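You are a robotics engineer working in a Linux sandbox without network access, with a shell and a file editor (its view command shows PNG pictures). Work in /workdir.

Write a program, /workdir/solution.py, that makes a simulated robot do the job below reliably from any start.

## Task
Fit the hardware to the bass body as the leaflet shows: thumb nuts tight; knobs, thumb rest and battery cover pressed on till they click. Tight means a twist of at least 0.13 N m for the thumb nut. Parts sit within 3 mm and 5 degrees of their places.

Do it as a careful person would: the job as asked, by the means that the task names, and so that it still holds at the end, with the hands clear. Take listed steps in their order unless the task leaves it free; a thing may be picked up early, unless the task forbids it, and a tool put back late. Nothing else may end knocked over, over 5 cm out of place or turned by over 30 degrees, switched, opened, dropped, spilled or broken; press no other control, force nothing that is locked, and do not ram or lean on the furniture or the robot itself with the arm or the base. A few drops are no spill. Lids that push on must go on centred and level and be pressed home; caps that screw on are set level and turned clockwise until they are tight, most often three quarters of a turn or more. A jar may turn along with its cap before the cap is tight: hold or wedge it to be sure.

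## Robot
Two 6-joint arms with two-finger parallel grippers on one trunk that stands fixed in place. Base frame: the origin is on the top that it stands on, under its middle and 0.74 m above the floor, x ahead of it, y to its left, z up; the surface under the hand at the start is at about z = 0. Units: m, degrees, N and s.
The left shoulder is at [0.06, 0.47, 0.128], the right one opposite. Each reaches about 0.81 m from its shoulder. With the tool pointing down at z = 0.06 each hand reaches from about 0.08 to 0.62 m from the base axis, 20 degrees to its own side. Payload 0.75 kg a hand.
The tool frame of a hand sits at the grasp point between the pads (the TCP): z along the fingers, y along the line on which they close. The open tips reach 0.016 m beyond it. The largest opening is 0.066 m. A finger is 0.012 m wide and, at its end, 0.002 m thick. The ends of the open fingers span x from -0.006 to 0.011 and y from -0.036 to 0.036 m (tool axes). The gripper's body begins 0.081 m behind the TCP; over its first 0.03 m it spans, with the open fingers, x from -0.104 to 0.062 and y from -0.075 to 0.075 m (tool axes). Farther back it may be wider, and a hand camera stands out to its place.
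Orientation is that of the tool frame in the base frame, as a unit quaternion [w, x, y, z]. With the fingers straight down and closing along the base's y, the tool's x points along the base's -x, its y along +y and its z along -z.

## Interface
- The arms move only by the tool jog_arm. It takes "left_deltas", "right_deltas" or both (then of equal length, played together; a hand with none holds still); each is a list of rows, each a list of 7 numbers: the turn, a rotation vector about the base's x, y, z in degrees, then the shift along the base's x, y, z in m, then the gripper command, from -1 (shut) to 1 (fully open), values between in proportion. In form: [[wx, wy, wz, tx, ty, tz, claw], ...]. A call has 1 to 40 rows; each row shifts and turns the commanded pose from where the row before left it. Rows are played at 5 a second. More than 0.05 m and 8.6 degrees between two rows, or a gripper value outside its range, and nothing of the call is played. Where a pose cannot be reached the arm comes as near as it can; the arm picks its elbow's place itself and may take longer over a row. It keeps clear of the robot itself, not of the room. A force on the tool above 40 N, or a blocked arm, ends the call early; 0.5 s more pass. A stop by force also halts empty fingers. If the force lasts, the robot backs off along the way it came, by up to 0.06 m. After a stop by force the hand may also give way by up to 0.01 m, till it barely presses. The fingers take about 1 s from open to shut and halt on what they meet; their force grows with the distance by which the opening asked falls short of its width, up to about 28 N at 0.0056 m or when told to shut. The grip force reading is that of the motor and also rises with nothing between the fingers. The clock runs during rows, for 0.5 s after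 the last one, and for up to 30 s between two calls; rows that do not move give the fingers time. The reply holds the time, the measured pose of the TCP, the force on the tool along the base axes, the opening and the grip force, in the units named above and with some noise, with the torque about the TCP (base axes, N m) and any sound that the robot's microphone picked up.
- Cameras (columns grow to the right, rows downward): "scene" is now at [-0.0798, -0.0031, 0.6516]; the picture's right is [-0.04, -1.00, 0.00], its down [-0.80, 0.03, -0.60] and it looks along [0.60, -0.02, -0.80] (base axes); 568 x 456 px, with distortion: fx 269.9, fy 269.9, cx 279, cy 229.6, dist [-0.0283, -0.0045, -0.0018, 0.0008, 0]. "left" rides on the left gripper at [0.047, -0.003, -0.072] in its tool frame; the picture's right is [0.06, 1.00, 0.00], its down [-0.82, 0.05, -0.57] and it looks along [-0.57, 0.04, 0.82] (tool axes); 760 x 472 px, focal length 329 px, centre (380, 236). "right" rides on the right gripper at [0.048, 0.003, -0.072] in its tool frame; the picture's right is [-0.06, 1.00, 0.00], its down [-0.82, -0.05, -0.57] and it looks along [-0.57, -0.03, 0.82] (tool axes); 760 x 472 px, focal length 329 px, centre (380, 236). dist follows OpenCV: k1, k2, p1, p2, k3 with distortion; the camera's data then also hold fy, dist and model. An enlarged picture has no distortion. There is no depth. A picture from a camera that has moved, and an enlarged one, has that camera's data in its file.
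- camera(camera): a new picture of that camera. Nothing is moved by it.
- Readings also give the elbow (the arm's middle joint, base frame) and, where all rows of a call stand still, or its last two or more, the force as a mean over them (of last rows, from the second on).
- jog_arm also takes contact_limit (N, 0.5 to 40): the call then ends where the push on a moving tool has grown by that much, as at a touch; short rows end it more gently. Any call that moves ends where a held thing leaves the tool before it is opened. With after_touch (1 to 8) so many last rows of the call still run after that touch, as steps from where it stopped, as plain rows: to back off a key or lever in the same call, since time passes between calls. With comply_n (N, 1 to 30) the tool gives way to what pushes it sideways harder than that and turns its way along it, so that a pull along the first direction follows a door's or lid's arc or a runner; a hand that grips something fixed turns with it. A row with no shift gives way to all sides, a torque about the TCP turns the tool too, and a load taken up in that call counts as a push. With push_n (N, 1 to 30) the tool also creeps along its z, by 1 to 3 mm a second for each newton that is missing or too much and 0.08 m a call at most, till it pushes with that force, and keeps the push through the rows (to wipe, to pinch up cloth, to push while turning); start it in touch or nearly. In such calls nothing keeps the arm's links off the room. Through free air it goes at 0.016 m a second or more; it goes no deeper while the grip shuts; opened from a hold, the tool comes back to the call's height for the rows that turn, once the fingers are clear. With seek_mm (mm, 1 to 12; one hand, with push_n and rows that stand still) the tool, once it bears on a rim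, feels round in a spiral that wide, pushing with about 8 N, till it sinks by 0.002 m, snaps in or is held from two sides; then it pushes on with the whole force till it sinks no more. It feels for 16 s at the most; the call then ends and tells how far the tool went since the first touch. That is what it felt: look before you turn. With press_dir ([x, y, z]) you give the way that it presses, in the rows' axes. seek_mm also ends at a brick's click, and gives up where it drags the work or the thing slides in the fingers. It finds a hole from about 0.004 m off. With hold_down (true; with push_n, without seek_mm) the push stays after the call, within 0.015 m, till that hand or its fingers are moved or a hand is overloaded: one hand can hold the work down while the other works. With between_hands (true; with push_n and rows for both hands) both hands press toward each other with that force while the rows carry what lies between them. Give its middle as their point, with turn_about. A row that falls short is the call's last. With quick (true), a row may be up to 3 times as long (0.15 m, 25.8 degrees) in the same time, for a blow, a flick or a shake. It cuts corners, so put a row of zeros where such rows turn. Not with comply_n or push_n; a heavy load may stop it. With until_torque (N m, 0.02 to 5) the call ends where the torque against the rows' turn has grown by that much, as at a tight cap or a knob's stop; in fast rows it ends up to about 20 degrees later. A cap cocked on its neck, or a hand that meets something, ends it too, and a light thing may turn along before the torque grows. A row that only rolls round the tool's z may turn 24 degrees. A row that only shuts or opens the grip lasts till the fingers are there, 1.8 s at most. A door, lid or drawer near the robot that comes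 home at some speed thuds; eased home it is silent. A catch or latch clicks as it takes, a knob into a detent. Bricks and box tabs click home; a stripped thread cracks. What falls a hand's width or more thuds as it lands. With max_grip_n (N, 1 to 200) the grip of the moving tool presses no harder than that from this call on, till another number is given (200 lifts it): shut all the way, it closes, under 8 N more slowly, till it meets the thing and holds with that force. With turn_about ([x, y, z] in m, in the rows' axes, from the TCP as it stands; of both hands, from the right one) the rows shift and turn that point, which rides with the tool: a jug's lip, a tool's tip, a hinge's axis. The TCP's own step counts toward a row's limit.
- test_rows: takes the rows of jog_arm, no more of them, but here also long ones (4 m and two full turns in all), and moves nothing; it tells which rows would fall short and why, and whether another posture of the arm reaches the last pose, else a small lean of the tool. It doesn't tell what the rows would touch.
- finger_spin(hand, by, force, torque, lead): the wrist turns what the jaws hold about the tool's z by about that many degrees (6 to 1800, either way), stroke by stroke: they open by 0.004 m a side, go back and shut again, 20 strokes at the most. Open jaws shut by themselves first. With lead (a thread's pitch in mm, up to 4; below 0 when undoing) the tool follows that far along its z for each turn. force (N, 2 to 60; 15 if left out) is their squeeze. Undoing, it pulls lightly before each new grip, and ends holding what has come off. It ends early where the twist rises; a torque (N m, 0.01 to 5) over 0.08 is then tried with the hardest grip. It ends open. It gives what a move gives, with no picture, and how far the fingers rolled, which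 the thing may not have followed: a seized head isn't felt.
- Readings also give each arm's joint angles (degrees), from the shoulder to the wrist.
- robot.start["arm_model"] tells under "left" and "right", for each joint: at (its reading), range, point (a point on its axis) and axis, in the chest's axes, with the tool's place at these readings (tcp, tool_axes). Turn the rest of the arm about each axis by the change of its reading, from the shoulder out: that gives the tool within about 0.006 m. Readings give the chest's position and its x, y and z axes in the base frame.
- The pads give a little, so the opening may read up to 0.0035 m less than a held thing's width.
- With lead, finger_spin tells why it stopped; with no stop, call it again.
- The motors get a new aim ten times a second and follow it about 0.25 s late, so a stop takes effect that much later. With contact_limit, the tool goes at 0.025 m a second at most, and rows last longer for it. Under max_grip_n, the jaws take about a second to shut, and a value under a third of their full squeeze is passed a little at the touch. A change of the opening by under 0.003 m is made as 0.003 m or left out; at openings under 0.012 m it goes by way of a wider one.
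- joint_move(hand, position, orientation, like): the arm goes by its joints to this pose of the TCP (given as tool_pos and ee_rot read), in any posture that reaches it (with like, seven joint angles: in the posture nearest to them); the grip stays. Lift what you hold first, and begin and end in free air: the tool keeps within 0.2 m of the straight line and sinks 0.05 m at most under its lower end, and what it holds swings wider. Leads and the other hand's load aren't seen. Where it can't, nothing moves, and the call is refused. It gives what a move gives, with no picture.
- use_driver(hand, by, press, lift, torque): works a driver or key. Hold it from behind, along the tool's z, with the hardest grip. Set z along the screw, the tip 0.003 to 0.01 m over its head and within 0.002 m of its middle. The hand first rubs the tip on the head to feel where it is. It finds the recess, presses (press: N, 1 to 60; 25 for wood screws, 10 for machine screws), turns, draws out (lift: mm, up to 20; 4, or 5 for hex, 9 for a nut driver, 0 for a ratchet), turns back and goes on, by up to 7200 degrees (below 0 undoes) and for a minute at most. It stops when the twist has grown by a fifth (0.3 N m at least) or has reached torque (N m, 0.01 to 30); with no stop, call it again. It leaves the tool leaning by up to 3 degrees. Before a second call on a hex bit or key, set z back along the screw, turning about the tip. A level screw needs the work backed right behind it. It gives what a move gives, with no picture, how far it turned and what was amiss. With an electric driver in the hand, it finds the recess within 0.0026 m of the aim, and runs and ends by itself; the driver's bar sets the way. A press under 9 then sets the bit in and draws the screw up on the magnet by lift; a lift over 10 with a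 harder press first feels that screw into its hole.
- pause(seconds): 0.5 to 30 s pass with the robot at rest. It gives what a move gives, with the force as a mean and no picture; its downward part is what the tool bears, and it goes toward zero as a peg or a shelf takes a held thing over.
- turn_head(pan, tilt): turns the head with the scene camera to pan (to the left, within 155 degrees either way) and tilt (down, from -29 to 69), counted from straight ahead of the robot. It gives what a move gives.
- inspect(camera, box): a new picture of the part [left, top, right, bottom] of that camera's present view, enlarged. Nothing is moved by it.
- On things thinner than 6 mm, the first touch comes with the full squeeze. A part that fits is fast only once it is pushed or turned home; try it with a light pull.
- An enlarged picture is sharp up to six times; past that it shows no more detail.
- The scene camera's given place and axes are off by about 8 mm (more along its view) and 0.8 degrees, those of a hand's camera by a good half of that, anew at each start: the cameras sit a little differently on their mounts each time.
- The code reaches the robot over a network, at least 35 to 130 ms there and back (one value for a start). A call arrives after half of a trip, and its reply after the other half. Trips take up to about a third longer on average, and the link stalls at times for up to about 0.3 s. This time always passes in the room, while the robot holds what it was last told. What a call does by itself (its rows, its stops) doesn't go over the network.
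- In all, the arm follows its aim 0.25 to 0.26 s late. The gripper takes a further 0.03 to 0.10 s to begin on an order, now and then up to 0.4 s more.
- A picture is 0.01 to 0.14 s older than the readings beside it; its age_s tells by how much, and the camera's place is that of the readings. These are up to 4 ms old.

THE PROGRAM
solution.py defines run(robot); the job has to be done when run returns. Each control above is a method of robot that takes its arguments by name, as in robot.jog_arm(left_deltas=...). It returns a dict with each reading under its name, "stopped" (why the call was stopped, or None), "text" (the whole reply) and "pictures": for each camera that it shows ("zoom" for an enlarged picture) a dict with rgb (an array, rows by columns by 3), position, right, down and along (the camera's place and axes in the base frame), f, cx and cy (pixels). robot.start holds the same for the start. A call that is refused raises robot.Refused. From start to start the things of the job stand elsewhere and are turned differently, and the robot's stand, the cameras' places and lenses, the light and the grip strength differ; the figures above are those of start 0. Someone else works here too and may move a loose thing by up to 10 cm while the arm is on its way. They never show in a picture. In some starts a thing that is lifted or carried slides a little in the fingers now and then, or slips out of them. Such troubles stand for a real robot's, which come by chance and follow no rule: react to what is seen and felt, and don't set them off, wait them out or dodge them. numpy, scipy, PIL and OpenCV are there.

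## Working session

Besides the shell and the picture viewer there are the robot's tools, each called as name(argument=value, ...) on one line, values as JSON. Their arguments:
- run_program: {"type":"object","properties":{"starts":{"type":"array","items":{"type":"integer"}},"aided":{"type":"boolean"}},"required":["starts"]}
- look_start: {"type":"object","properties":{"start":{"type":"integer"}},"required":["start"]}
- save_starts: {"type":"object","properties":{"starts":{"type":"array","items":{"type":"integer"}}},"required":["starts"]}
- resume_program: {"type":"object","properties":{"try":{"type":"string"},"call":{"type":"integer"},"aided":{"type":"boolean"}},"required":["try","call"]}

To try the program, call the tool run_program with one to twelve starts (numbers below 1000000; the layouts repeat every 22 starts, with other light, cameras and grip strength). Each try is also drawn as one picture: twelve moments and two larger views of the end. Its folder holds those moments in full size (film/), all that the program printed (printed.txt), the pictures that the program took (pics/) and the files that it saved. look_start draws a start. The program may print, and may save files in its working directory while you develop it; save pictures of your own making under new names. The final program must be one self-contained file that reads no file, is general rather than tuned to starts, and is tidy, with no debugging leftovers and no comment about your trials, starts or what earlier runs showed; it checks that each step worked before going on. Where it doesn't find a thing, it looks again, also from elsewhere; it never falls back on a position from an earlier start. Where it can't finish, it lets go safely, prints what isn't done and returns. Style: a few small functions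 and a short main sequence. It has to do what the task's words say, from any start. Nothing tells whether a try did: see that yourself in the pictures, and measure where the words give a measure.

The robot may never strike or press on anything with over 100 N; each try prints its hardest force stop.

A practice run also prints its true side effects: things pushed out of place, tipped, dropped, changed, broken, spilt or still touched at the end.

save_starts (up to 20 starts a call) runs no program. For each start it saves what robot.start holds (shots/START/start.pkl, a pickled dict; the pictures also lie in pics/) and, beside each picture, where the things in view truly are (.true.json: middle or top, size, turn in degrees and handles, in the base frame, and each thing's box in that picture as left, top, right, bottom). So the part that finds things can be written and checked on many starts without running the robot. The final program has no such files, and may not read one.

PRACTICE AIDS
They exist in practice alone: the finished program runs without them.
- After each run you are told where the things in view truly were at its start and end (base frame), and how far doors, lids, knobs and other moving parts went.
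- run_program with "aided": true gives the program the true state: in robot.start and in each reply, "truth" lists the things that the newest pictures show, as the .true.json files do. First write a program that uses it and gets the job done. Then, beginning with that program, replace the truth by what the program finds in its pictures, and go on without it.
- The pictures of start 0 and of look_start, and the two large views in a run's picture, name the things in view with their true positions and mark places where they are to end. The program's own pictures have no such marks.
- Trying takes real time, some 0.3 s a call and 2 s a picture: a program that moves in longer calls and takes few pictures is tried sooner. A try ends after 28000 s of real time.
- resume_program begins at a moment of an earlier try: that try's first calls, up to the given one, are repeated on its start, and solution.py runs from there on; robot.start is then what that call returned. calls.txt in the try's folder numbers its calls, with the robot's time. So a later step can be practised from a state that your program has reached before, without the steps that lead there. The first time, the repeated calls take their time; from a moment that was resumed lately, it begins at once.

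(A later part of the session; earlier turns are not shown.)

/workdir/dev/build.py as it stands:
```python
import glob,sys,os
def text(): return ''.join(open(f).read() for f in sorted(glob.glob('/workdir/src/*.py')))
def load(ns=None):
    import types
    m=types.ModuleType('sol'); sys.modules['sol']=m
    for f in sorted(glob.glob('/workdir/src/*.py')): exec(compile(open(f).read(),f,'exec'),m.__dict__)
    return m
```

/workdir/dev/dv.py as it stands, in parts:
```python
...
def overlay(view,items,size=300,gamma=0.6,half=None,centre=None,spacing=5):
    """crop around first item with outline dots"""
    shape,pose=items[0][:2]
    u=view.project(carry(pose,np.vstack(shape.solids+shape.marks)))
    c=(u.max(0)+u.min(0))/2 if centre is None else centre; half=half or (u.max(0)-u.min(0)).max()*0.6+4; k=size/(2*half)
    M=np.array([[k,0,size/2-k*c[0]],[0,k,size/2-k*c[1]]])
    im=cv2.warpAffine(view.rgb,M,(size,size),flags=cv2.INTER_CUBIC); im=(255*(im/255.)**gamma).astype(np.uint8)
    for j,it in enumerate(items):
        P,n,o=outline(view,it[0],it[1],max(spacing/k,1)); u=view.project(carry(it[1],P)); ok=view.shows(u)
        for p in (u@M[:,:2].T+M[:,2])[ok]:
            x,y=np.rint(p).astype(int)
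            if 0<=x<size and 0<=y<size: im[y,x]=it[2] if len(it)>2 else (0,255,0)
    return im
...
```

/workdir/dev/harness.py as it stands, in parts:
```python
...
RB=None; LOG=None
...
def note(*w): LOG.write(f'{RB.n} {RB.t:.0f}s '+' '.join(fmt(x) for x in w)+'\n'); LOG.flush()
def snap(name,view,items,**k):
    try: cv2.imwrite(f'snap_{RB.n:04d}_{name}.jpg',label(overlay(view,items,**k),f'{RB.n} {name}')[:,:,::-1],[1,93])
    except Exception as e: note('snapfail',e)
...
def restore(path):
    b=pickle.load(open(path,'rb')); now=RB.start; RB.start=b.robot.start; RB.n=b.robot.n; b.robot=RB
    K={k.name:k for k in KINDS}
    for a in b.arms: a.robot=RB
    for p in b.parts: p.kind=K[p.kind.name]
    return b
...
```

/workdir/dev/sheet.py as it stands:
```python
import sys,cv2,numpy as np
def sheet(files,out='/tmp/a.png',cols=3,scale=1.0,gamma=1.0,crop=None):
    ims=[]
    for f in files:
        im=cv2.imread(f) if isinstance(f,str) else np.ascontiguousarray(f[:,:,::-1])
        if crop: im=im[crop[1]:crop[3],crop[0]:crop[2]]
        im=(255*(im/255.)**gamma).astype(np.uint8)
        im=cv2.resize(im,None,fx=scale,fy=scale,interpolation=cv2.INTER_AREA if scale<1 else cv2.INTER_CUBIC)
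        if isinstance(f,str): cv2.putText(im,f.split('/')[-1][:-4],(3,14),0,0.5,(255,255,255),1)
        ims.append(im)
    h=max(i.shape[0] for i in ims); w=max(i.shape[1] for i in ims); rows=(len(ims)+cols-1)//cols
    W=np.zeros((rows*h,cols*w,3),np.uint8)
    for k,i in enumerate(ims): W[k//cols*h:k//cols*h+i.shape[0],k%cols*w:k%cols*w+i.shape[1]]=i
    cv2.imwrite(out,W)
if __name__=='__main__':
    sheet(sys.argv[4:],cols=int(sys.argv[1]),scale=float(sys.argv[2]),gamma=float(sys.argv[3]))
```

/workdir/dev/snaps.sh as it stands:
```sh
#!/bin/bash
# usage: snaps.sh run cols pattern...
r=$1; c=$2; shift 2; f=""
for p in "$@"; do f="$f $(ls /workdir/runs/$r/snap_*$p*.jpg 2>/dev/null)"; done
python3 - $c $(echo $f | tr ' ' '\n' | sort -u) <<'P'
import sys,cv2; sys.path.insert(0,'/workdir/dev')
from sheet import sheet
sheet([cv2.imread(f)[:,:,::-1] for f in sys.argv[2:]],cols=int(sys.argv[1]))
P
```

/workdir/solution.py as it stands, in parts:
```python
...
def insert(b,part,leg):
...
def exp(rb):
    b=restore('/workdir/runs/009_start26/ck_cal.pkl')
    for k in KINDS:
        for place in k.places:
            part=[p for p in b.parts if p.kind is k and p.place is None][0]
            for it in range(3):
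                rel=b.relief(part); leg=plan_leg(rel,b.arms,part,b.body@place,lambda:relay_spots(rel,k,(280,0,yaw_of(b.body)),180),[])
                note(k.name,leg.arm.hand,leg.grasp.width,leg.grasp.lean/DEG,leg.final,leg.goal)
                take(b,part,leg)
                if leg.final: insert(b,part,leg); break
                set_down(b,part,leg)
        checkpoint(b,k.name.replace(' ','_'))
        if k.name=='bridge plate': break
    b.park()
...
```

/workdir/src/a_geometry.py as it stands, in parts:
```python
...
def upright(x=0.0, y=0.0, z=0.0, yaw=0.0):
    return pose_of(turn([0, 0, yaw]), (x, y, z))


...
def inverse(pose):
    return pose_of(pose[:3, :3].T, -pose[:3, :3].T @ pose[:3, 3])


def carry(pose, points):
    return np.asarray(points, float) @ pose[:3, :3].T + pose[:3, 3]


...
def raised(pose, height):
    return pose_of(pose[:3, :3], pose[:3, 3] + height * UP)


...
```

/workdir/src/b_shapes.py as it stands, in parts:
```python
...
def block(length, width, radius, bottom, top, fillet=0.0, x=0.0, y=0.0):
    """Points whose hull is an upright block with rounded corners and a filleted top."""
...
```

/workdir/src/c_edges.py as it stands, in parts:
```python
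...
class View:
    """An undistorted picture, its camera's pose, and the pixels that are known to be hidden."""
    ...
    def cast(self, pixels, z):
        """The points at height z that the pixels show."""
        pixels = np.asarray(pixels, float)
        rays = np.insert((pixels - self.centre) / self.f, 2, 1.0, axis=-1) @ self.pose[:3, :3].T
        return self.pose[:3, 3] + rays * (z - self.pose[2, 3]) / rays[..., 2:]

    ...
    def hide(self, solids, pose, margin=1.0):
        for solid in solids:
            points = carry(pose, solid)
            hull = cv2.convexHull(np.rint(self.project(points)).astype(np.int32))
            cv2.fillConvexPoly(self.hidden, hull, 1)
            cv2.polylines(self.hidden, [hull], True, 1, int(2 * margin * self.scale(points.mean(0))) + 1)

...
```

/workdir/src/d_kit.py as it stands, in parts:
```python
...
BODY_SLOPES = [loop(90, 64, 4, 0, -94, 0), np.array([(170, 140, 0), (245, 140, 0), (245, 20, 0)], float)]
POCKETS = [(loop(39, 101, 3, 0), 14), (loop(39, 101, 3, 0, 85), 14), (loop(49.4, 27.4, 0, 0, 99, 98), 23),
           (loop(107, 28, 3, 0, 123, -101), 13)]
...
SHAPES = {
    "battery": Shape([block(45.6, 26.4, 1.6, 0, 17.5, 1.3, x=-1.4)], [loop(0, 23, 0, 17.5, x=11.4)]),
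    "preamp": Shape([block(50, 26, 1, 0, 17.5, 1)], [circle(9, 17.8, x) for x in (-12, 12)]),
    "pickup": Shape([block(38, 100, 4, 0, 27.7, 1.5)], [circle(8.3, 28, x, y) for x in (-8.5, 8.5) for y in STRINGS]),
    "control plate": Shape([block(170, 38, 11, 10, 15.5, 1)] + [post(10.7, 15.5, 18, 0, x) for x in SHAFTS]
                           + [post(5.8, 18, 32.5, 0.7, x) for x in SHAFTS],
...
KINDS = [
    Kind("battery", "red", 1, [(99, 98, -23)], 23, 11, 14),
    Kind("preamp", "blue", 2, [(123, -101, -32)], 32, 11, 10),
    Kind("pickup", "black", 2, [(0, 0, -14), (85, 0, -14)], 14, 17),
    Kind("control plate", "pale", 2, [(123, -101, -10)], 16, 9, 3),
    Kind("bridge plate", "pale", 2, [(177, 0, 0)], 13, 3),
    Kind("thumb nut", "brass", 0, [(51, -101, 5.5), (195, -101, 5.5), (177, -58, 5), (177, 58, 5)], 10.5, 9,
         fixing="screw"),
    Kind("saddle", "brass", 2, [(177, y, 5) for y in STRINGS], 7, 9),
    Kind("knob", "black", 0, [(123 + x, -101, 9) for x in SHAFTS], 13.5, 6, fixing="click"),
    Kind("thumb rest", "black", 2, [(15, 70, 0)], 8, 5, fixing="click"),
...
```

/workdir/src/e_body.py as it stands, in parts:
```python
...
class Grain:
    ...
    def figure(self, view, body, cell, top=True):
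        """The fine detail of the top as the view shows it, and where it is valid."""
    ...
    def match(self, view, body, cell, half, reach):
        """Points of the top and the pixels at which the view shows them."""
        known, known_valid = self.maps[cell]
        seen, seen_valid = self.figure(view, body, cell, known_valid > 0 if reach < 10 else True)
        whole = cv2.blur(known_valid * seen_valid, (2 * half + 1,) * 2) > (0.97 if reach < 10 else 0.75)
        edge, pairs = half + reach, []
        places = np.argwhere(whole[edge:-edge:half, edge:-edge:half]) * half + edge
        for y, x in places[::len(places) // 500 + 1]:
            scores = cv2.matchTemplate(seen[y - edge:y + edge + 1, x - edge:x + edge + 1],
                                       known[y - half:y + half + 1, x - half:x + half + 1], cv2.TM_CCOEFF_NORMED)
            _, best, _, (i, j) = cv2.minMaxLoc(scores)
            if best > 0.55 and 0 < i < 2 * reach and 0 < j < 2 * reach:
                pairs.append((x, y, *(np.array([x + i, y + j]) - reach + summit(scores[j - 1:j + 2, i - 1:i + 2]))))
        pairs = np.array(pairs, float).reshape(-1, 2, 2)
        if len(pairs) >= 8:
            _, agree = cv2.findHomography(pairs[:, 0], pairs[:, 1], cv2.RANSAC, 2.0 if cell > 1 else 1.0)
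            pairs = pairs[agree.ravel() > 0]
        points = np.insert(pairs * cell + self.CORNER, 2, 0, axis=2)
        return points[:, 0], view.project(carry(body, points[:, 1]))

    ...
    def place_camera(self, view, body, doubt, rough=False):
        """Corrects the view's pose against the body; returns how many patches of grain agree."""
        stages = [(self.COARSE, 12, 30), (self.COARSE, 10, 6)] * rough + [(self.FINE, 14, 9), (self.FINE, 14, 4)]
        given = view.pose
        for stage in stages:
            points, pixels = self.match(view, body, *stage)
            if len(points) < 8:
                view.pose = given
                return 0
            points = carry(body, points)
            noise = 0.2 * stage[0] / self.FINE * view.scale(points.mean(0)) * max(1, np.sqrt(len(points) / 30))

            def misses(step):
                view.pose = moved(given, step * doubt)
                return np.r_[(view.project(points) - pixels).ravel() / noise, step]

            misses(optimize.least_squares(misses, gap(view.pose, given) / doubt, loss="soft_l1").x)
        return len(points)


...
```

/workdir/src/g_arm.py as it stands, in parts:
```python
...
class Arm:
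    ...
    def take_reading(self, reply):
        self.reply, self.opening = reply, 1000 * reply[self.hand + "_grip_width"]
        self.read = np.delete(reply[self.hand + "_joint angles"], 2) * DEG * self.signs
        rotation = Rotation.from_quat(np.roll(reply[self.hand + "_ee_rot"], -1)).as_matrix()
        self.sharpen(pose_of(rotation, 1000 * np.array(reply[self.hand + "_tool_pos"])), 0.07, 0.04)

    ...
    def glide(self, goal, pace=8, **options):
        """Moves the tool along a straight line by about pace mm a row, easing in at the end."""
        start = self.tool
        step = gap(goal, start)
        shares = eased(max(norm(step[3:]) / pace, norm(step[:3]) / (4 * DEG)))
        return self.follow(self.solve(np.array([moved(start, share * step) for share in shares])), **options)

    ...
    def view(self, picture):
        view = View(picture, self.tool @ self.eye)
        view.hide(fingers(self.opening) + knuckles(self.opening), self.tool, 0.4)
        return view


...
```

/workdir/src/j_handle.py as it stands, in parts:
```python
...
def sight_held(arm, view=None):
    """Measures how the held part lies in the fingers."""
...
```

resume_program(try="009_start26", call=45, aided=true)

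```text
start 26: the program ran to its end; ended at 327 s after 114 calls; force stops 0; side effects: none; picture: runs/011_start26/film.png
truly, at the start (base frame, m): bass body middle [0.298, -0.005, 0.028], turned -3.0 degrees; pickup middle [0.541, 0.418, 0.014], turned 111.0 degrees; pickup middle [0.308, 0.289, 0.014], turned -135.0 degrees; preamp module middle [0.349, 0.202, 0.009], turned -163.0 degrees; block battery middle [0.282, 0.438, 0.009], turned -114.0 degrees; bridge plate middle [0.457, -0.282, 0.006], turned 92.0 degrees; saddle middle [0.353, -0.48, 0.009], turned 75.0 degrees; saddle middle [0.151, -0.222, 0.009], turned -117.0 degrees; saddle middle [0.206, -0.242, 0.009], turned -85.0 degrees; saddle middle [0.535, -0.353, 0.009], turned 13.0 degrees; control plate middle [0.227, -0.413, 0.016], turned -109.0 degrees; battery cover middle [0.607, 0.256, 0.006], turned -82.0 degrees; thumb rest middle [0.151, 0.249, 0.008], turned -159.0 degrees; dome knob middle [0.414, 0.358, 0.009], turned -59.0 degrees; dome knob middle [0.552, 0.321, 0.009], turned -28.0 degrees; dome knob middle [0.4, 0.45, 0.009], turned -120.0 degrees
truly, at the end (base frame, m): bass body middle [0.299, -0.004, 0.028], turned -3.0 degrees; pickup middle [0.35, -0.003, 0.04], turned -4.0 degrees; pickup middle [0.266, 0.002, 0.04], turned 177.0 degrees; preamp module middle [0.383, -0.106, 0.017], turned 177.0 degrees; block battery middle [0.369, 0.095, 0.027], turned -3.0 degrees; bridge plate middle [0.459, -0.281, 0.006], turned 93.0 degrees; saddle middle [0.353, -0.48, 0.009], turned 75.0 degrees; saddle middle [0.151, -0.222, 0.009], turned -117.0 degrees; saddle middle [0.206, -0.242, 0.009], turned -85.0 degrees; saddle middle [0.535, -0.353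, 0.009], turned 13.0 degrees; control plate middle [0.383, -0.104, 0.044], turned 177.0 degrees; battery cover middle [0.607, 0.256, 0.006], turned -82.0 degrees; thumb rest middle [0.151, 0.249, 0.008], turned -159.0 degrees; dome knob middle [0.414, 0.358, 0.009], turned -59.0 degrees; dome knob middle [0.552, 0.321, 0.009], turned -28.0 degrees; dome knob middle [0.4, 0.45, 0.009], turned -120.0 degrees
(most recent call last):
  File "/workdir/dev/harness.py", line 40, in main
    try: fn(RB)
         ~~^^^^
  File "solution.py", line 42, in exp
    if leg.final: insert(b,part,leg); break
                  ~~~~~~^^^^^^^^^^^^
  File "solution.py", line 11, in insert
    b.travel(arm,within_reach(arm,raised(leg.goal,k.travel+12)@inverse(arm.grip)))
    ~~~~~~~~^^^^^^^^^^^^^^^^^^^^^^^^^^^^^^^^^^^^^^^^^^^^^^^^^^^^^^^^^^^^^^^^^^^^^^
  File "/workdir/src/i_bench.py", line 44, in travel
    raise Trouble(f"the arm was stopped on its way: {stopped}")
sol.Trouble: the arm was stopped on its way: stopped in row 6 (right hand): the held thing left the tool; the commanded pose is now the measured one

calls 159 robot s 327.4 real 214 cpu 10
```

```bash
cd /workdir && cat runs/011_start26/log.txt | cut -c1-210; dev/snaps.sh 011_start26 5 over in end seek
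```

```text
45 0s battery left 26.40 0.00 True (368.4 96.3 17.0 -3.2°)
47 92s   sight battery 0.70 0.25 1.00 [ 0.01  0.05 -0.28] [-1.47 -1.19 -0.44]
49 98s   settle [-0.02 -0.23 -0.13] [ 0.29 -0.22 -0.58]
50 100s   down [-0.02 -0.2  -0.04] [-0.42  0.6   1.22]
51 101s   grip 25.30 26.40 33.30 [-0.07 -0.24  0.08] [0.03 1.07 1.42]
53 107s   body 80 [ 0.05 -0.15 -0.02] [-0.25 -0.19 -0.46]
54 107s   held 0.82 0.32 0.81 [-0.15 -7.72 -0.09] [ 1.15 -0.09 -0.73]
58 117s   settle [-0.09 -0.19 -0.2 ] [-0.08 -0.06  0.08]
59 117s   body 56 [ 0.07  0.02 -0.04] [-0.15  0.16 -0.24]
59 117s    over [0.04 0.06 0.22] [-0.13 -0.32 26.02] open 25.30 F [1.6, -1.4, 2.3]
61 120s   body 41 [-0.08 -0.22  0.07] [ 0.47 -0.26 -0.8 ]
61 120s    in [-0.01  0.46  0.1 ] [-1.18 -0.2  15.41] open 25.30 F [-0.5, -1.1, 9.4]
64 123s   body 74 [-0.02 -0.04 -0.03] [-0.25  0.34 -0.14]
64 123s   Bk (368.2 96.3 16.9 -3.2°)
64 123s   TRUTH {'name': 'block battery', 'centre': [0.368, 0.093, 0.027], 'size': [0.048, 0.026, 0.018], 'yaw': -3.0, 'tilt': 0, 'foot_top_z': [0.018, 0.036]}
64 123s CK battery
64 123s preamp left 26.00 0.00 False (307.7 -27.7 40.0 -93.2°)
66 126s   sight preamp 0.97 0.55 1.00 [ 0.08 -0.09 -0.04] [-1.08 -0.23  0.2 ]
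69 134s   settle [-0.13 -0.1  -0.21] [0.35 0.35 0.36]
70 136s   down [ 0.07  0.13 -0.27] [ 0.19 -0.27 -0.94]
71 137s   grip 25.00 26.00 33.10 [ 0.24 -0.06  0.18] [ 0.17 -0.44 -0.78]
73 144s   held 0.96 0.55 0.85 [-0.08 -0.39  0.  ] [-0.07 -0.1   0.05]
75 148s   laid [-0.69  0.   -0.15] [ 1.44 -0.14  0.54]
77 151s preamp right 50.00 0.00 True (381.0 -103.7 8.0 -3.2°)
80 161s   sight preamp 0.95 0.47 1.00 [ 0.01 -0.18  0.04] [ 0.33 -0.27  0.71]
81 164s   settle [-0.54  0.22 -0.12] [-0.1  -0.92 -1.45]
82 166s   down [-0.07 -0.03 -0.12] [0.38 0.17 0.06]
83 167s   grip 48.60 50.00 32.60 [0.08 0.15 0.24] [0.49 0.47 1.12]
85 172s   body 403 [ 0.03  0.03 -0.12] [0.91 0.13 1.19]
86 172s   held 0.97 0.53 0.85 [ 0.08 -0.4   0.04] [ 0.13  0.63 -0.26]
91 185s   settle [-0.06  0.16 -0.23] [-0.02 -0.04  0.85]
92 185s   body 392 [0.02 0.01 0.01] [0.11 0.07 1.09]
92 185s    over [ 0.09 -0.16  0.2 ] [ 0.68  0.88 34.04] open 48.60 F [-0.7, -0.9, 2.0]
94 188s   body 255 [-0.02 -0.05 -0.04] [ 0.3  -0.53  0.89]
94 188s    in [ 0.03 -0.22 -0.02] [0.63 0.92 9.83] open 48.60 F [1.6, 0.3, 2.5]
97 191s   body 422 [ 0.05 -0.03  0.04] [-0.28  0.61  0.74]
97 191s   Bk (381.9 -103.6 8.7 -3.3°)
97 191s   TRUTH {'name': 'preamp module', 'centre': [0.382, -0.107, 0.017], 'size': [0.05, 0.026, 0.018], 'yaw': 177.0, 'tilt': 0, 'foot_top_z': [0.008, 0.026]}
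97 191s CK preamp
97 191s pickup left 38.00 0.00 True (264.9 4.3 26.0 176.7°)
100 199s   sight pickup 0.99 0.59 0.95 [-0.09 -0.04 -0.02] [-1.38 -0.85 -0.05]
101 202s   settle [-0.07  0.04  0.12] [-0.28 -0.04  0.93]
102 204s   down [-0.13 -0.04  0.16] [ 0.07 -0.63 -0.94]
103 205s   grip 37.40 38.00 32.90 [ 0.02 -0.32 -0.16] [ 0.09 -0.88  0.41]
105 208s   body 106 [-0.01 -0.    0.1 ] [-0.79 -0.91  0.17]
105 208s   held 0.95 0.55 0.93 [ 0.05 -0.22 -0.26] [ 0.23 -0.14  0.1 ]
109 219s   settle [-0.12 -0.06 -0.13] [-0.28 -0.22 -0.17]
110 219s   body 97 [-0.05 -0.03  0.03] [0.16 0.12 0.17]
110 219s    over [0.19 0.17 0.03] [ 0.26 -0.66 17.33] open 37.40 F [1.2, -2.6, 0.7]
112 222s   body 105 [-0.07 -0.04 -0.02] [-0.18 -0.03  0.08]
112 222s    in [ 0.07  0.13 -0.04] [ 0.55 -0.65  0.21] open 37.40 F [0.2, -2.9, 15.7]
115 225s   body 160 [-0.07 -0.01  0.02] [0.11 0.06 0.36]
115 225s   Bk (264.2 3.5 26.4 176.8°)
115 225s   TRUTH {'name': 'pickup', 'centre': [0.265, 0.001, 0.04], 'size': [0.038, 0.1, 0.028], 'yaw': 177.0, 'tilt': 0, 'foot_top_z': [0.026, 0.054]}
115 225s pickup left 38.00 0.00 True (349.1 -1.2 26.0 176.8°)
117 231s   sight pickup 0.98 0.59 0.91 [ 0.04 -0.04 -0.29] [-1.66 -0.26 -0.42]
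119 237s   settle [ 0.1   0.07 -0.04] [ 0.11  0.47 -1.06]
120 239s   down [-0.34 -0.3   0.1 ] [ 1.19 -2.11  0.88]
121 240s   grip 37.40 38.00 32.20 [-0.34 -0.34  0.14] [ 1.31 -1.92  1.17]
123 246s   body 243 [-0.03  0.    0.02] [ 0.06  0.01 -0.05]
123 246s   held 0.90 0.50 0.92 [-0.08  0.06 -0.95] [ 0.35 -0.36 -0.09]
125 252s   settle [-0.03  0.13 -0.  ] [-0.04  0.27 -1.52]
126 252s   body 222 [-0.03 -0.02  0.  ] [ 0.03  0.02 -0.03]
126 252s    over [ 0.11 -0.02 -0.01] [ 0.13 -0.92 18.54] open 37.40 F [-0.3, -0.5, 0.4]
128 254s   body 216 [-0.07 -0.02 -0.02] [-0.23 -0.   -0.1 ]
128 254s    in [0.2  0.08 0.08] [ 0.22 -0.01 12.98] open 37.40 F [-4.1, 5.7, -2.5]
129 272s    > jog_arm None {'the left tool went since the first touch': [0.0001, 0.0008, -0.0008]}
130 272s   body 172 [-0.1  -0.06  0.06] [0.8 1.3 0. ]
130 272s    seek [ 0.3  -0.05  0.12] [-0.18 -0.48 -0.26] open 37.40 F [1.5, 4.0, 11.0]
133 276s   body 246 [0.04 0.02 0.04] [-0.21 -0.18  0.28]
133 276s   Bk (349.6 0.1 26.3 176.9°)
133 276s   TRUTH {'name': 'pickup', 'centre': [0.35, -0.003, 0.04], 'size': [0.038, 0.1, 0.028], 'yaw': -4.0, 'tilt': 0, 'foot_top_z': [0.026, 0.054]}
133 276s CK pickup
133 276s control plate right 38.00 0.00 True (382.1 -102.8 30.0 -3.1°)
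136 284s   sight control plate 0.57 0.17 0.72 [-0.4   0.14 -0.09] [-0.42  5.43  3.18]
137 287s   settle [ 0.3  -0.15 -0.5 ] [0.3  0.89 1.51]
138 289s   down [ 0.1  -0.21  0.03] [-0.   -0.14 -0.58]
139 290s   grip 37.10 38.00 33.30 [ 0.19 -0.43  0.35] [ 0.75 -0.43 -0.02]
141 295s   body 23 [-0.1  -0.01 -0.19] [0.31 0.06 1.15]
141 295s   held 0.53 0.21 0.57 [ 0.76  0.11 -0.02] [ 3.24  0.25 -1.9 ]
146 308s   settle [ 0.12 -0.04  0.04] [-0.95 -0.12 -0.8 ]
147 308s   body 42 [-0.08  0.06  0.18] [-0.16 -0.1   1.34]
147 308s    over [-0.16  0.01 -0.26] [ 0.57 -0.18 19.49] open 37.10 F [0.2, -0.2, 0.8]
149 311s   body 19 [-0.21  0.08 -0.07] [0.45 0.09 0.88]
149 311s    in [ 0.05 -0.21 -0.46] [ 1.03 -0.05  2.67] open 37.40 F [0.3, 0.4, 16.0]
152 314s   body 49 [-0.04  0.01 -0.02] [-0.3   0.05  1.17]
152 314s   Bk (382.2 -102.9 31.2 -3.2°)
152 314s   TRUTH {'name': 'preamp module', 'centre': [0.383, -0.106, 0.017], 'size': [0.05, 0.026, 0.018], 'yaw': 177.0, 'tilt': 0, 'foot_top_z': [0.008, 0.026]}
152 314s   TRUTH {'name': 'control plate', 'centre': [0.383, -0.104, 0.044], 'size': [0.17, 0.038, 0.032], 'yaw': 177.0, 'tilt': 0, 'foot_top_z': [0.028, 0.061]}
152 314s CK control_plate
152 314s bridge plate right 52.00 8.00 True (441.7 -5.0 40.0 176.8°)
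154 317s   sight bridge plate 0.73 0.26 0.81 [-0.1  -0.93 -0.35] [ 1.01 -0.43  0.36]
155 320s   settle [-0.01  0.23 -0.32] [-0.53  0.16  0.78]
156 322s   down [-0.2  -0.01  0.03] [ 0.47 -1.77 -1.04]
157 324s   down [-0.01  0.02  0.03] [-0.05 -0.09 -0.06]
158 325s   grip 51.50 52.00 32.60 [0.09 0.05 0.15] [-0.36  0.65  0.14]
159 327s    > jog_arm stopped in row 6 (right hand): the held thing left the tool; the commanded pose is now the measured one {'stopped in row 6 (right hand)': 'the held thing left the tool; the commanded pose 
159 327s Traceback (most recent call last):
  File "/workdir/dev/harness.py", line 40, in main
    try: fn(RB)
         ~~^^^^
  File "solution.py", line 42, in exp
    if leg.final: insert(b,part,leg); break
                  ~~~~~~^^^^^^^^^^^^
  File "solution.py", line 11, in insert
    b.travel(arm,within_reach(arm,raised(leg.goal,k.travel+12)@inverse(arm.grip)))
    ~~~~~~~~^^^^^^^^^^^^^^^^^^^^^^^^^^^^^^^^^^^^^^^^^^^^^^^^^^^^^^^^^^^^^^^^^^^^^^
  File "/workdir/src/i_bench.py", line 44, in travel
    raise Trouble(f"the arm was stopped on its way: {stopped}")
sol.Trouble: the arm was stopped on its way: stopped in row 6 (right hand): the held thing left the tool; the commanded pose is now the measured one
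```

View /tmp/a.png

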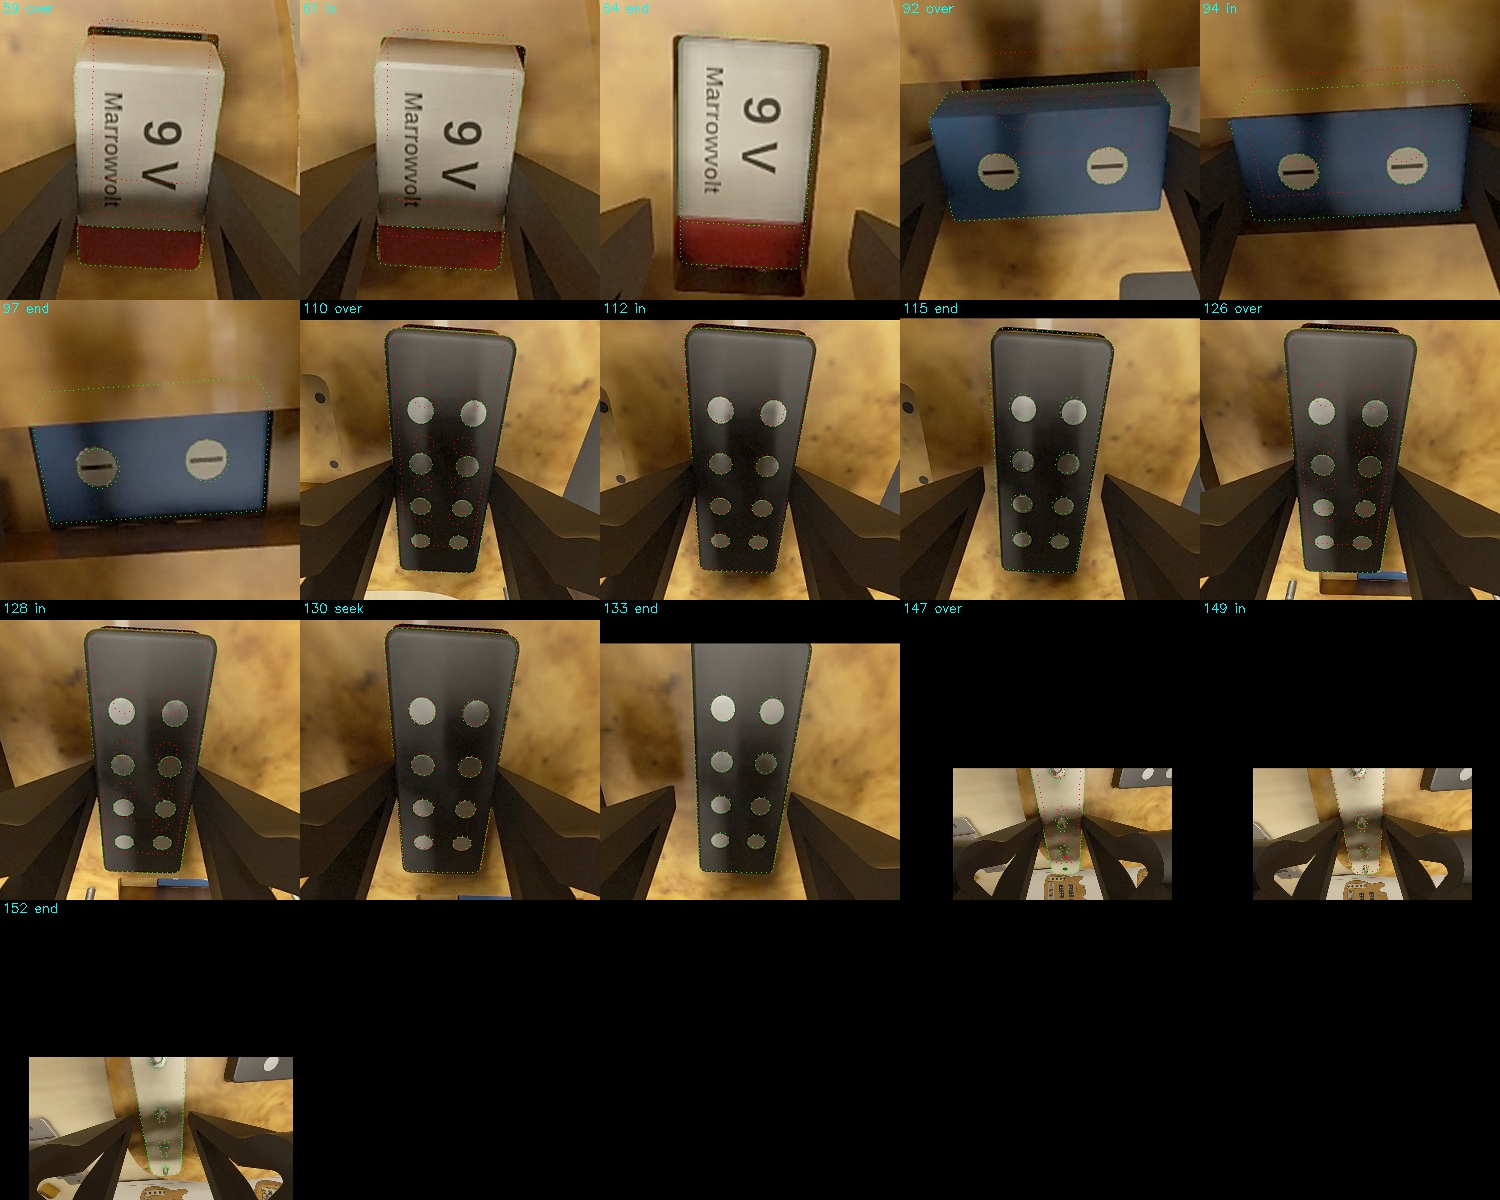

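```bash
cd /workdir && ls runs/011_start26/pics/*.png | tail -9; python3 dev/sheet.py 2 1 0.7 $(ls runs/011_start26/pics/*.png | tail -6); grep -n "bridge" -r dev/dims.py | head
```

```text
runs/011_start26/pics/157_left.png
runs/011_start26/pics/160_left.png
runs/011_start26/pics/163_left.png
runs/011_start26/pics/166_right.png
runs/011_start26/pics/172_right.png
runs/011_start26/pics/179_right.png
runs/011_start26/pics/181_right.png
runs/011_start26/pics/184_right.png
runs/011_start26/pics/186_right.png
6:M['bridge plate']=(lambda t,e:Shape([block(52,138,t['r'],0,t['h'],.5),block(t['W'],t['L'],t['R'],t['h'],12,.7)],[circle(t['d'],t['h'],t['hx'],y*t['hy']) for y in (-1,1)]+[loop(t['pl'],t['pw'],0,12,t['px'],y*t['p']) for y in (-1.5,-.5,.5,1.5)]),dict(r=5,h=4,W=52,L=86,R=2.5,d=7,hx=0,hy=58,pl=31,pw=15,px=0,p=19))
```

View /tmp/a.png

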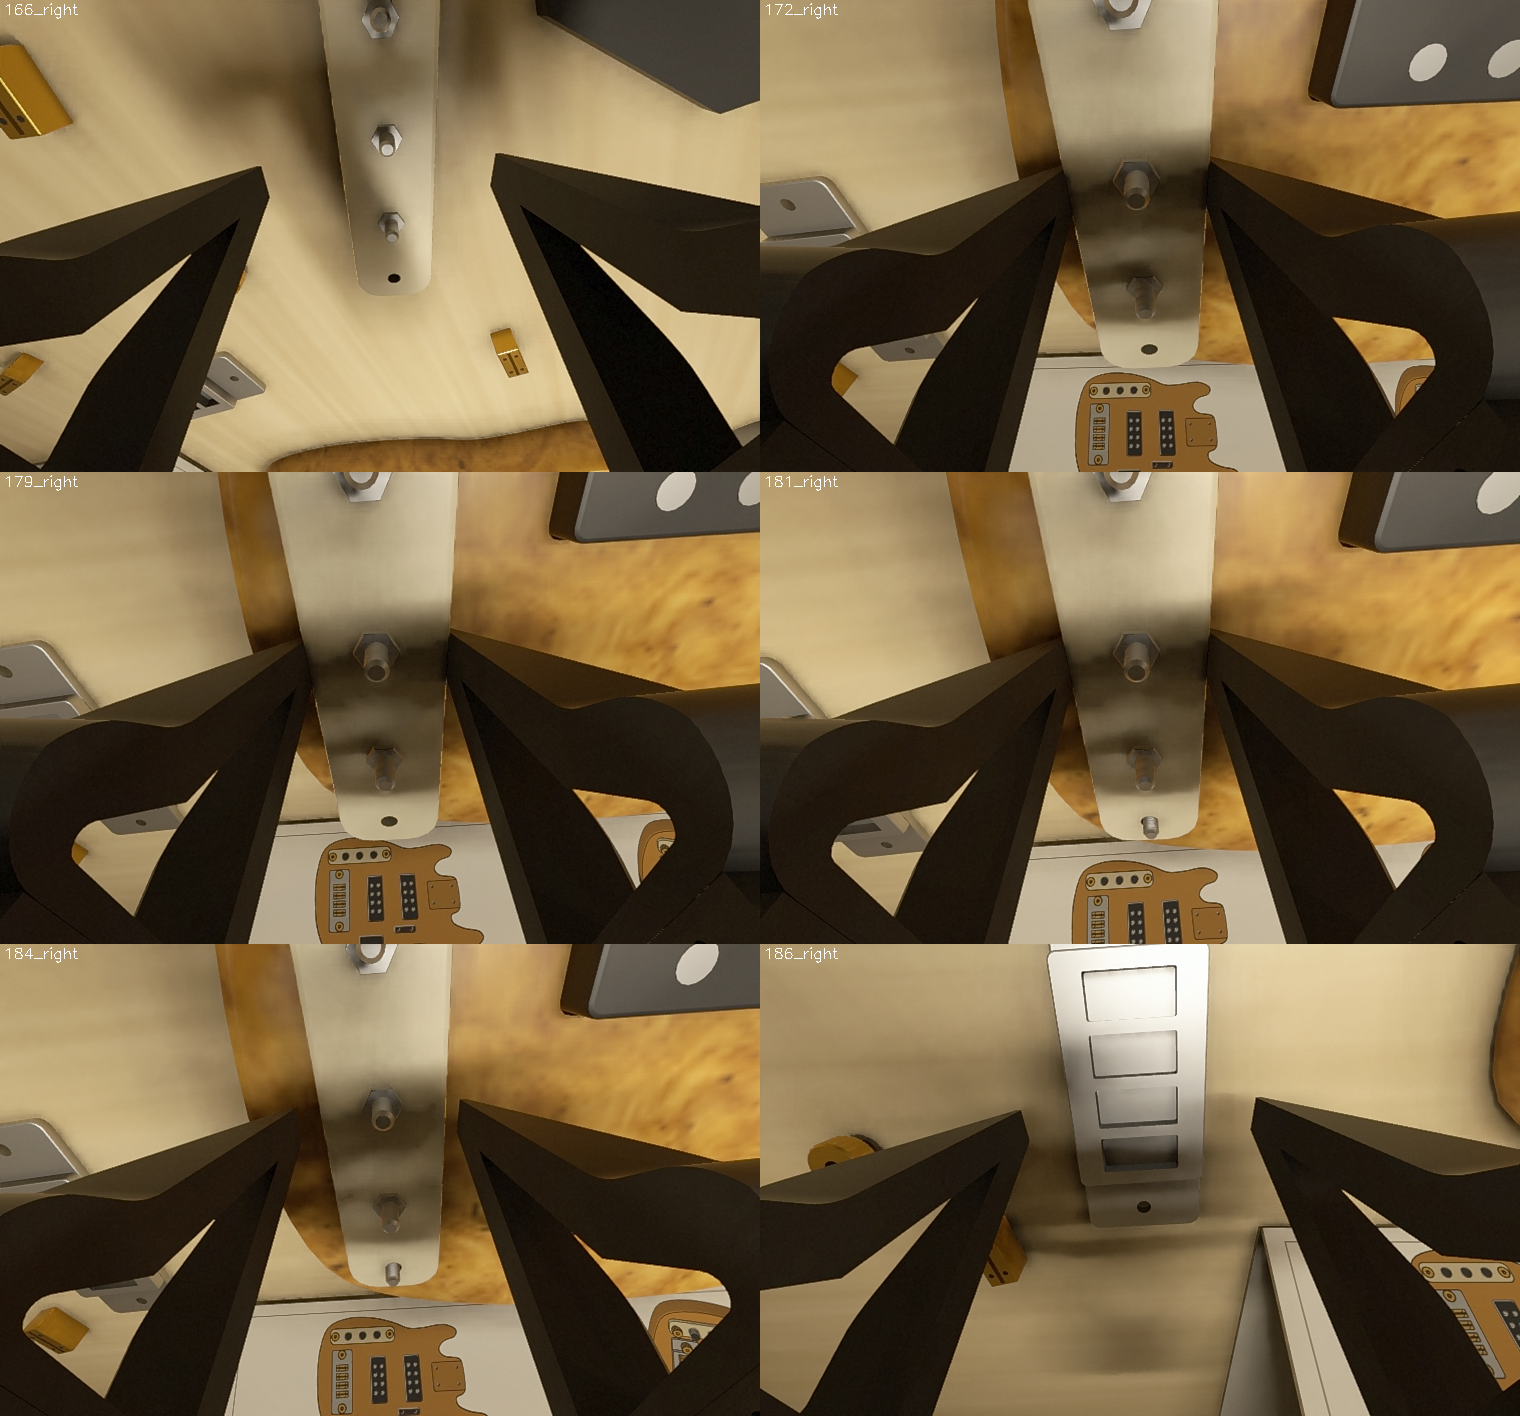

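```bash
cd /workdir && python3 - <<'P'
p='dev/harness.py'; s=open(p).read()
s=s.replace('''def snap(name,view,items,**k):
''','''def keep(name,view,*extra):
    pic={a:b for a,b in view.picture.items() if a!='rgb'}
    pickle.dump((cv2.imencode('.png',view.rgb)[1],pic,view.pose,cv2.imencode('.png',view.hidden)[1],extra),open(f'view_{RB.n:04d}_{name}.pkl','wb'))
def snap(name,view,items,**k):
    keep(name,view,[n for n,s in SHAPES.items() if s is items[0][0]],[i[1] for i in items])
''')
open(p,'w').write(s)
p='dev/dv.py'; s=open(p).read()
s+='''def load_view(f):
    png,pic,pose,hid,extra=pickle.load(open(f,'rb')); v=View(dict(pic,rgb=cv2.imdecode(png,1)),pose); v.hidden=cv2.imdecode(hid,0); return v,extra
'''
s=s.replace("    c=(u.max(0)+u.min(0))/2","    u=np.clip(u,-10,np.array(view.rgb.shape[1::-1])+10)\n    c=(u.max(0)+u.min(0))/2")
open(p,'w').write(s)
p='solution.py'; s=open(p).read()
s=s.replace("b=restore('/workdir/runs/009_start26/ck_cal.pkl')\n    for k in KINDS:","b=restore('/workdir/runs/011_start26/ck_control_plate.pkl')\n    for p in b.parts:\n        if p.kind.name=='control plate': p.place=p.place@upright(z=-2)\n    for k in KINDS[4:]:")
s=s.replace("if k.name=='bridge plate': break","if k.name=='thumb nut': break")
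s=s.replace("                if leg.final:","                leg.arm.glide(raised(leg.arm.tool,12),3); sight_held(leg.arm); note('F',leg.arm.reply[leg.arm.hand+'_contact_force'])\n                if leg.final:")
open(p,'w').write(s)
p='src/d_kit.py'; s=open(p).read()
s=s.replace("block(170, 38, 11, 10, 15.5, 1)","block(170, 38, 11, 12, 15.5, 1)").replace("[(123, -101, -10)], 16, 9, 3)","[(123, -101, -12)], 16, 11, 3)").replace("(51, -101, 5.5), (195, -101, 5.5)","(51, -101, 3.5), (195, -101, 3.5)").replace("(177, 58, 5)], 10.5, 9","(177, 58, 5)], 12.5, 9").replace("(99, 98, -23)], 23,","(99, 98, -22)], 22,").replace("99, 98), 23)","99, 98), 22)").replace("-101, 9) for","-101, 7) for")
open(p,'w').write(s)
P
```

```text
(no output)
```

resume_program(try="011_start26", call=152, aided=true)

```text
start 26: the program ran to its end; ended at 334 s after 10 calls; force stops 0; side effects: bk bridge is still touched; picture: runs/012_start26/film.png
truly, at the start (base frame, m): bass body middle [0.298, -0.005, 0.028], turned -3.0 degrees; pickup middle [0.541, 0.418, 0.014], turned 111.0 degrees; pickup middle [0.308, 0.289, 0.014], turned -135.0 degrees; preamp module middle [0.349, 0.202, 0.009], turned -163.0 degrees; block battery middle [0.282, 0.438, 0.009], turned -114.0 degrees; bridge plate middle [0.457, -0.282, 0.006], turned 92.0 degrees; saddle middle [0.353, -0.48, 0.009], turned 75.0 degrees; saddle middle [0.151, -0.222, 0.009], turned -117.0 degrees; saddle middle [0.206, -0.242, 0.009], turned -85.0 degrees; saddle middle [0.535, -0.353, 0.009], turned 13.0 degrees; control plate middle [0.227, -0.413, 0.016], turned -109.0 degrees; battery cover middle [0.607, 0.256, 0.006], turned -82.0 degrees; thumb rest middle [0.151, 0.249, 0.008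], turned -159.0 degrees; dome knob middle [0.414, 0.358, 0.009], turned -59.0 degrees; dome knob middle [0.552, 0.321, 0.009], turned -28.0 degrees; dome knob middle [0.4, 0.45, 0.009], turned -120.0 degrees
truly, at the end (base frame, m): bass body middle [0.299, -0.004, 0.028], turned -3.0 degrees; pickup middle [0.35, -0.003, 0.04], turned -4.0 degrees; pickup middle [0.266, 0.002, 0.04], turned 177.0 degrees; preamp module middle [0.383, -0.106, 0.017], turned 177.0 degrees; block battery middle [0.369, 0.095, 0.027], turned -3.0 degrees; bridge plate middle [0.439, -0.01, 0.071], turned -3.0 degrees; saddle middle [0.353, -0.48, 0.009], turned 75.0 degrees; saddle middle [0.151, -0.222, 0.009], turned -117.0 degrees; saddle middle [0.206, -0.242, 0.009], turned -85.0 degrees; control plate middle [0.383, -0.104, 0.044], turned 177.0 degrees; battery cover middle [0.607, 0.256, 0.006], turned -82.0 degrees; thumb rest middle [0.151, 0.249, 0.008], turned -159.0 degrees; dome knob middle [0.414, 0.358, 0.009], turned -59.0 degrees; dome knob middle [0.552, 0.321, 0.009], turned -28.0 degrees; dome knob middle [0.4, 0.45, 0.009], turned -120.0 degrees; thumb nut middle [0.338, -0.372, 0.008], turned 85.0 degrees
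Traceback (most recent call last):
  File "/workdir/dev/harness.py", line 44, in main
    try: fn(RB)
         ~~^^^^
  File "solution.py", line 45, in exp
    if leg.final: insert(b,part,leg); break
                  ~~~~~~^^^^^^^^^^^^
  File "solution.py", line 12, in insert
    B,v=b.sight_body(arm); sight_held(arm,v)
        ~~~~~~~~~~~~^^^^^
  File "/workdir/src/i_bench.py", line 105, in sight_body
    raise Trouble("the body is not where it was")
sol.Trouble: the body is not where it was

calls 162 robot s 334.3 real 15 cpu 2
```

```bash
cd /workdir && cat runs/012_start26/log.txt | cut -c1-210 | head -14;  python3 dev/sheet.py 2 1 0.7 $(ls runs/012_start26/pics/*.png | tail -2)
```

```text
152 0s bridge plate right 52.00 8.00 True (441.7 -5.0 40.0 176.8°)
154 317s   sight bridge plate 0.73 0.26 0.81 [-0.09 -0.94 -0.34] [ 0.97 -0.33  0.42]
156 323s   settle [-0.21 -0.09  0.07] [ 0.37 -0.26  0.82]
157 325s   down [ 0.13 -0.01  0.02] [-0.79 -0.76 -0.39]
158 326s   grip 51.50 52.00 33.10 [ 0.3   0.04 -0.02] [-0.79 -0.31 -0.15]
160 329s   held 0.81 0.28 0.71 [ 0.32 -0.59 -0.12] [ 0.55  0.46 -1.28]
160 329s F [-0.6, -0.5, -4.9]
162 334s   body 14 [ 0.02 -0.06  0.21] [0.08 0.19 1.06]
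162 334s   body 14 [ 0.02 -0.06  0.21] [0.08 0.19 1.06]
162 334s Traceback (most recent call last):
  File "/workdir/dev/harness.py", line 44, in main
    try: fn(RB)
         ~~^^^^
  File "solution.py", line 45, in exp
```

View /tmp/a.png

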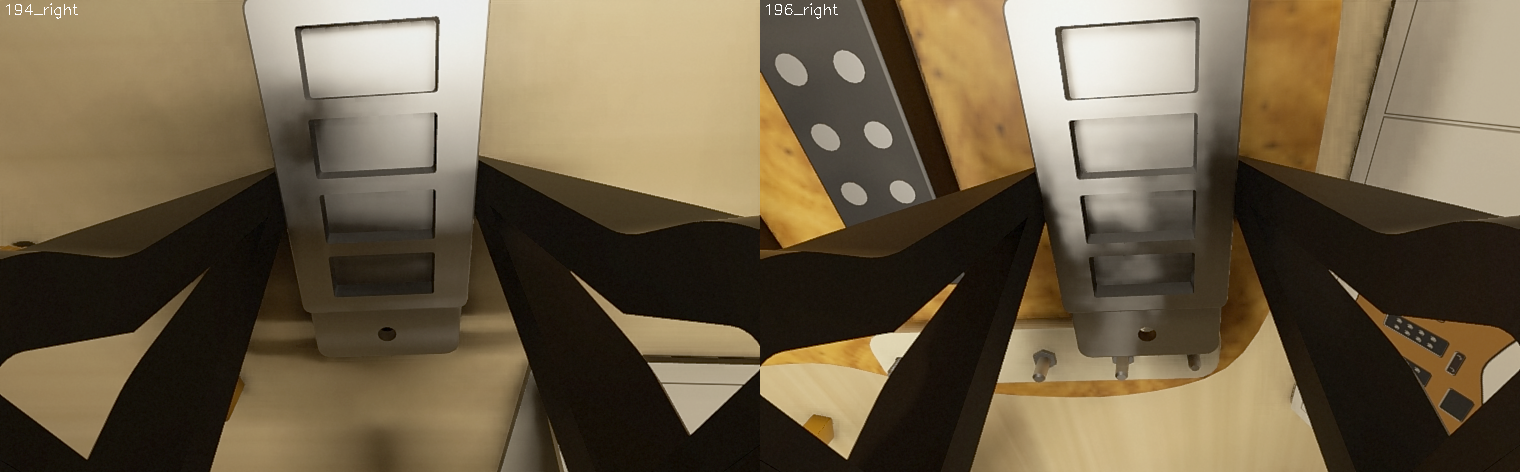

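```bash
cd /workdir && cat > /tmp/t1.py <<'P'
import sys; sys.path.insert(0,'/workdir/dev')
from harness import *
b=pickle.load(open('/workdir/runs/011_start26/ck_control_plate.pkl','rb'))
log=pickle.load(open('/workdir/runs/012_start26/log.pkl','rb'))
K={k.name:k for k in KINDS}
arm=b.arms[1]
last=[l for l in log if l[0]=='jog_arm'][-1]; arm.take_reading(last[2])
pic=dict(log[-1][2]['pictures']['right']); pic['rgb']=cv2.imread('/workdir/runs/012_start26/pics/196_right.png')[:,:,::-1].copy()
v=arm.view(pic); k=K['bridge plate']
v.hide(k.shape.solids,raised(b.body@k.places[0],25),2); v.hide(STUDS,b.body,2)
for p in b.parts:
    if p.place is not None: v.hide(p.kind.shape.solids,p.pose,2)
P0=v.pose
for half in (14,10,8,6):
  pts,px=b.grain.match(v,b.body,0.4,half,9); 
  d=carry(inverse(b.body),v.cast(px,40))-pts; print(half,len(pts),d.mean(0),d.std(0),np.ptp(pts,axis=0))
a,va=b.grain.figure(v,b.body,0.4,b.grain.maps[0.4][1]>0); k,vk=b.grain.maps[0.4]
cv2.imwrite('/tmp/a.png',np.clip(128+900*np.hstack([a[50:800,600:1100],k[50:800,600:1100]]),0,255).astype(np.uint8))
P
python3 /tmp/t1.py
```

```text
14 19 [ 0.86 -0.43  0.  ] [0.38 0.2  0.  ] [100.8  33.6   0. ]
10 45 [ 0.87 -0.43  0.  ] [0.4  0.22 0.  ] [104.  40.   0.]
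8 87 [ 0.85 -0.49 -0.  ] [0.42 0.39 0.  ] [182.4 172.8   0. ]
6 148 [ 0.82 -0.46  0.  ] [0.44 0.3  0.  ] [184.8 127.2   0. ]
```

View /tmp/a.png

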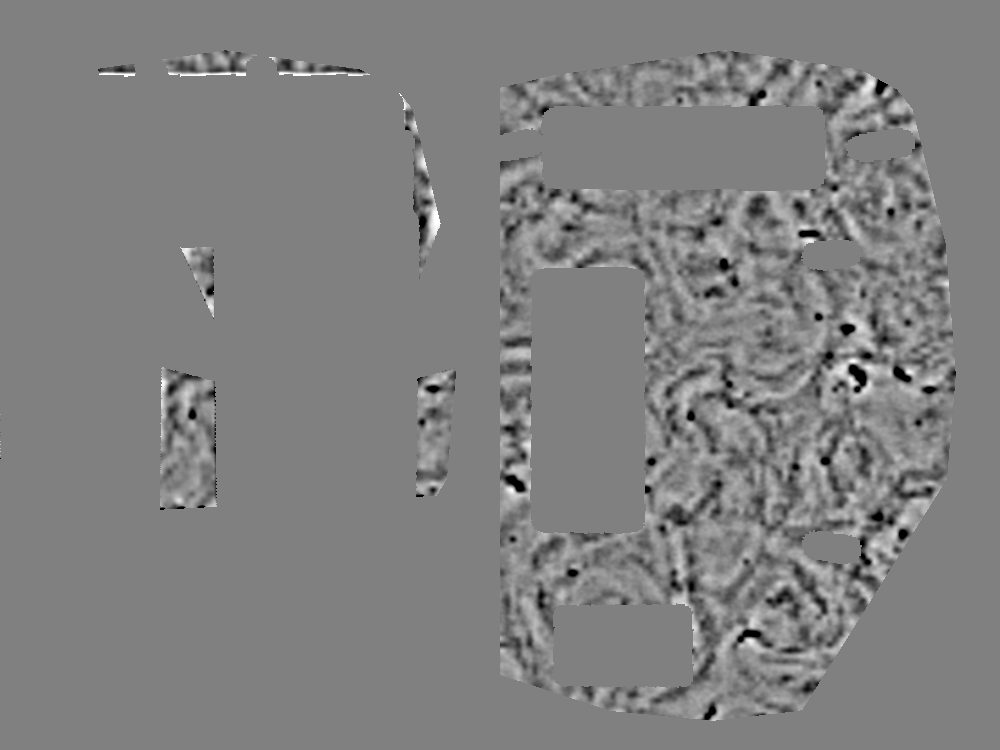

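```bash
cd /workdir && python3 - <<'P'
p='src/e_body.py'; s=open(p).read()
s=s.replace("[(self.FINE, 14, 9), (self.FINE, 14, 4)]","[(self.FINE, 10, 9), (self.FINE, 10, 4)]")
s=s.replace('''        for y, x in places[::len(places) // 500 + 1]:
''','''        places = places[::len(places) // 500 + 1]
        for y, x in places:
''')
s=s.replace('''            pairs = pairs[agree.ravel() > 0]
''','''            pairs = pairs[(agree.ravel() > 0) & (agree.sum() > 0.2 * len(places) or reach > 9)]
''')
open(p,'w').write(s)
P
```

```text
(no output)
```

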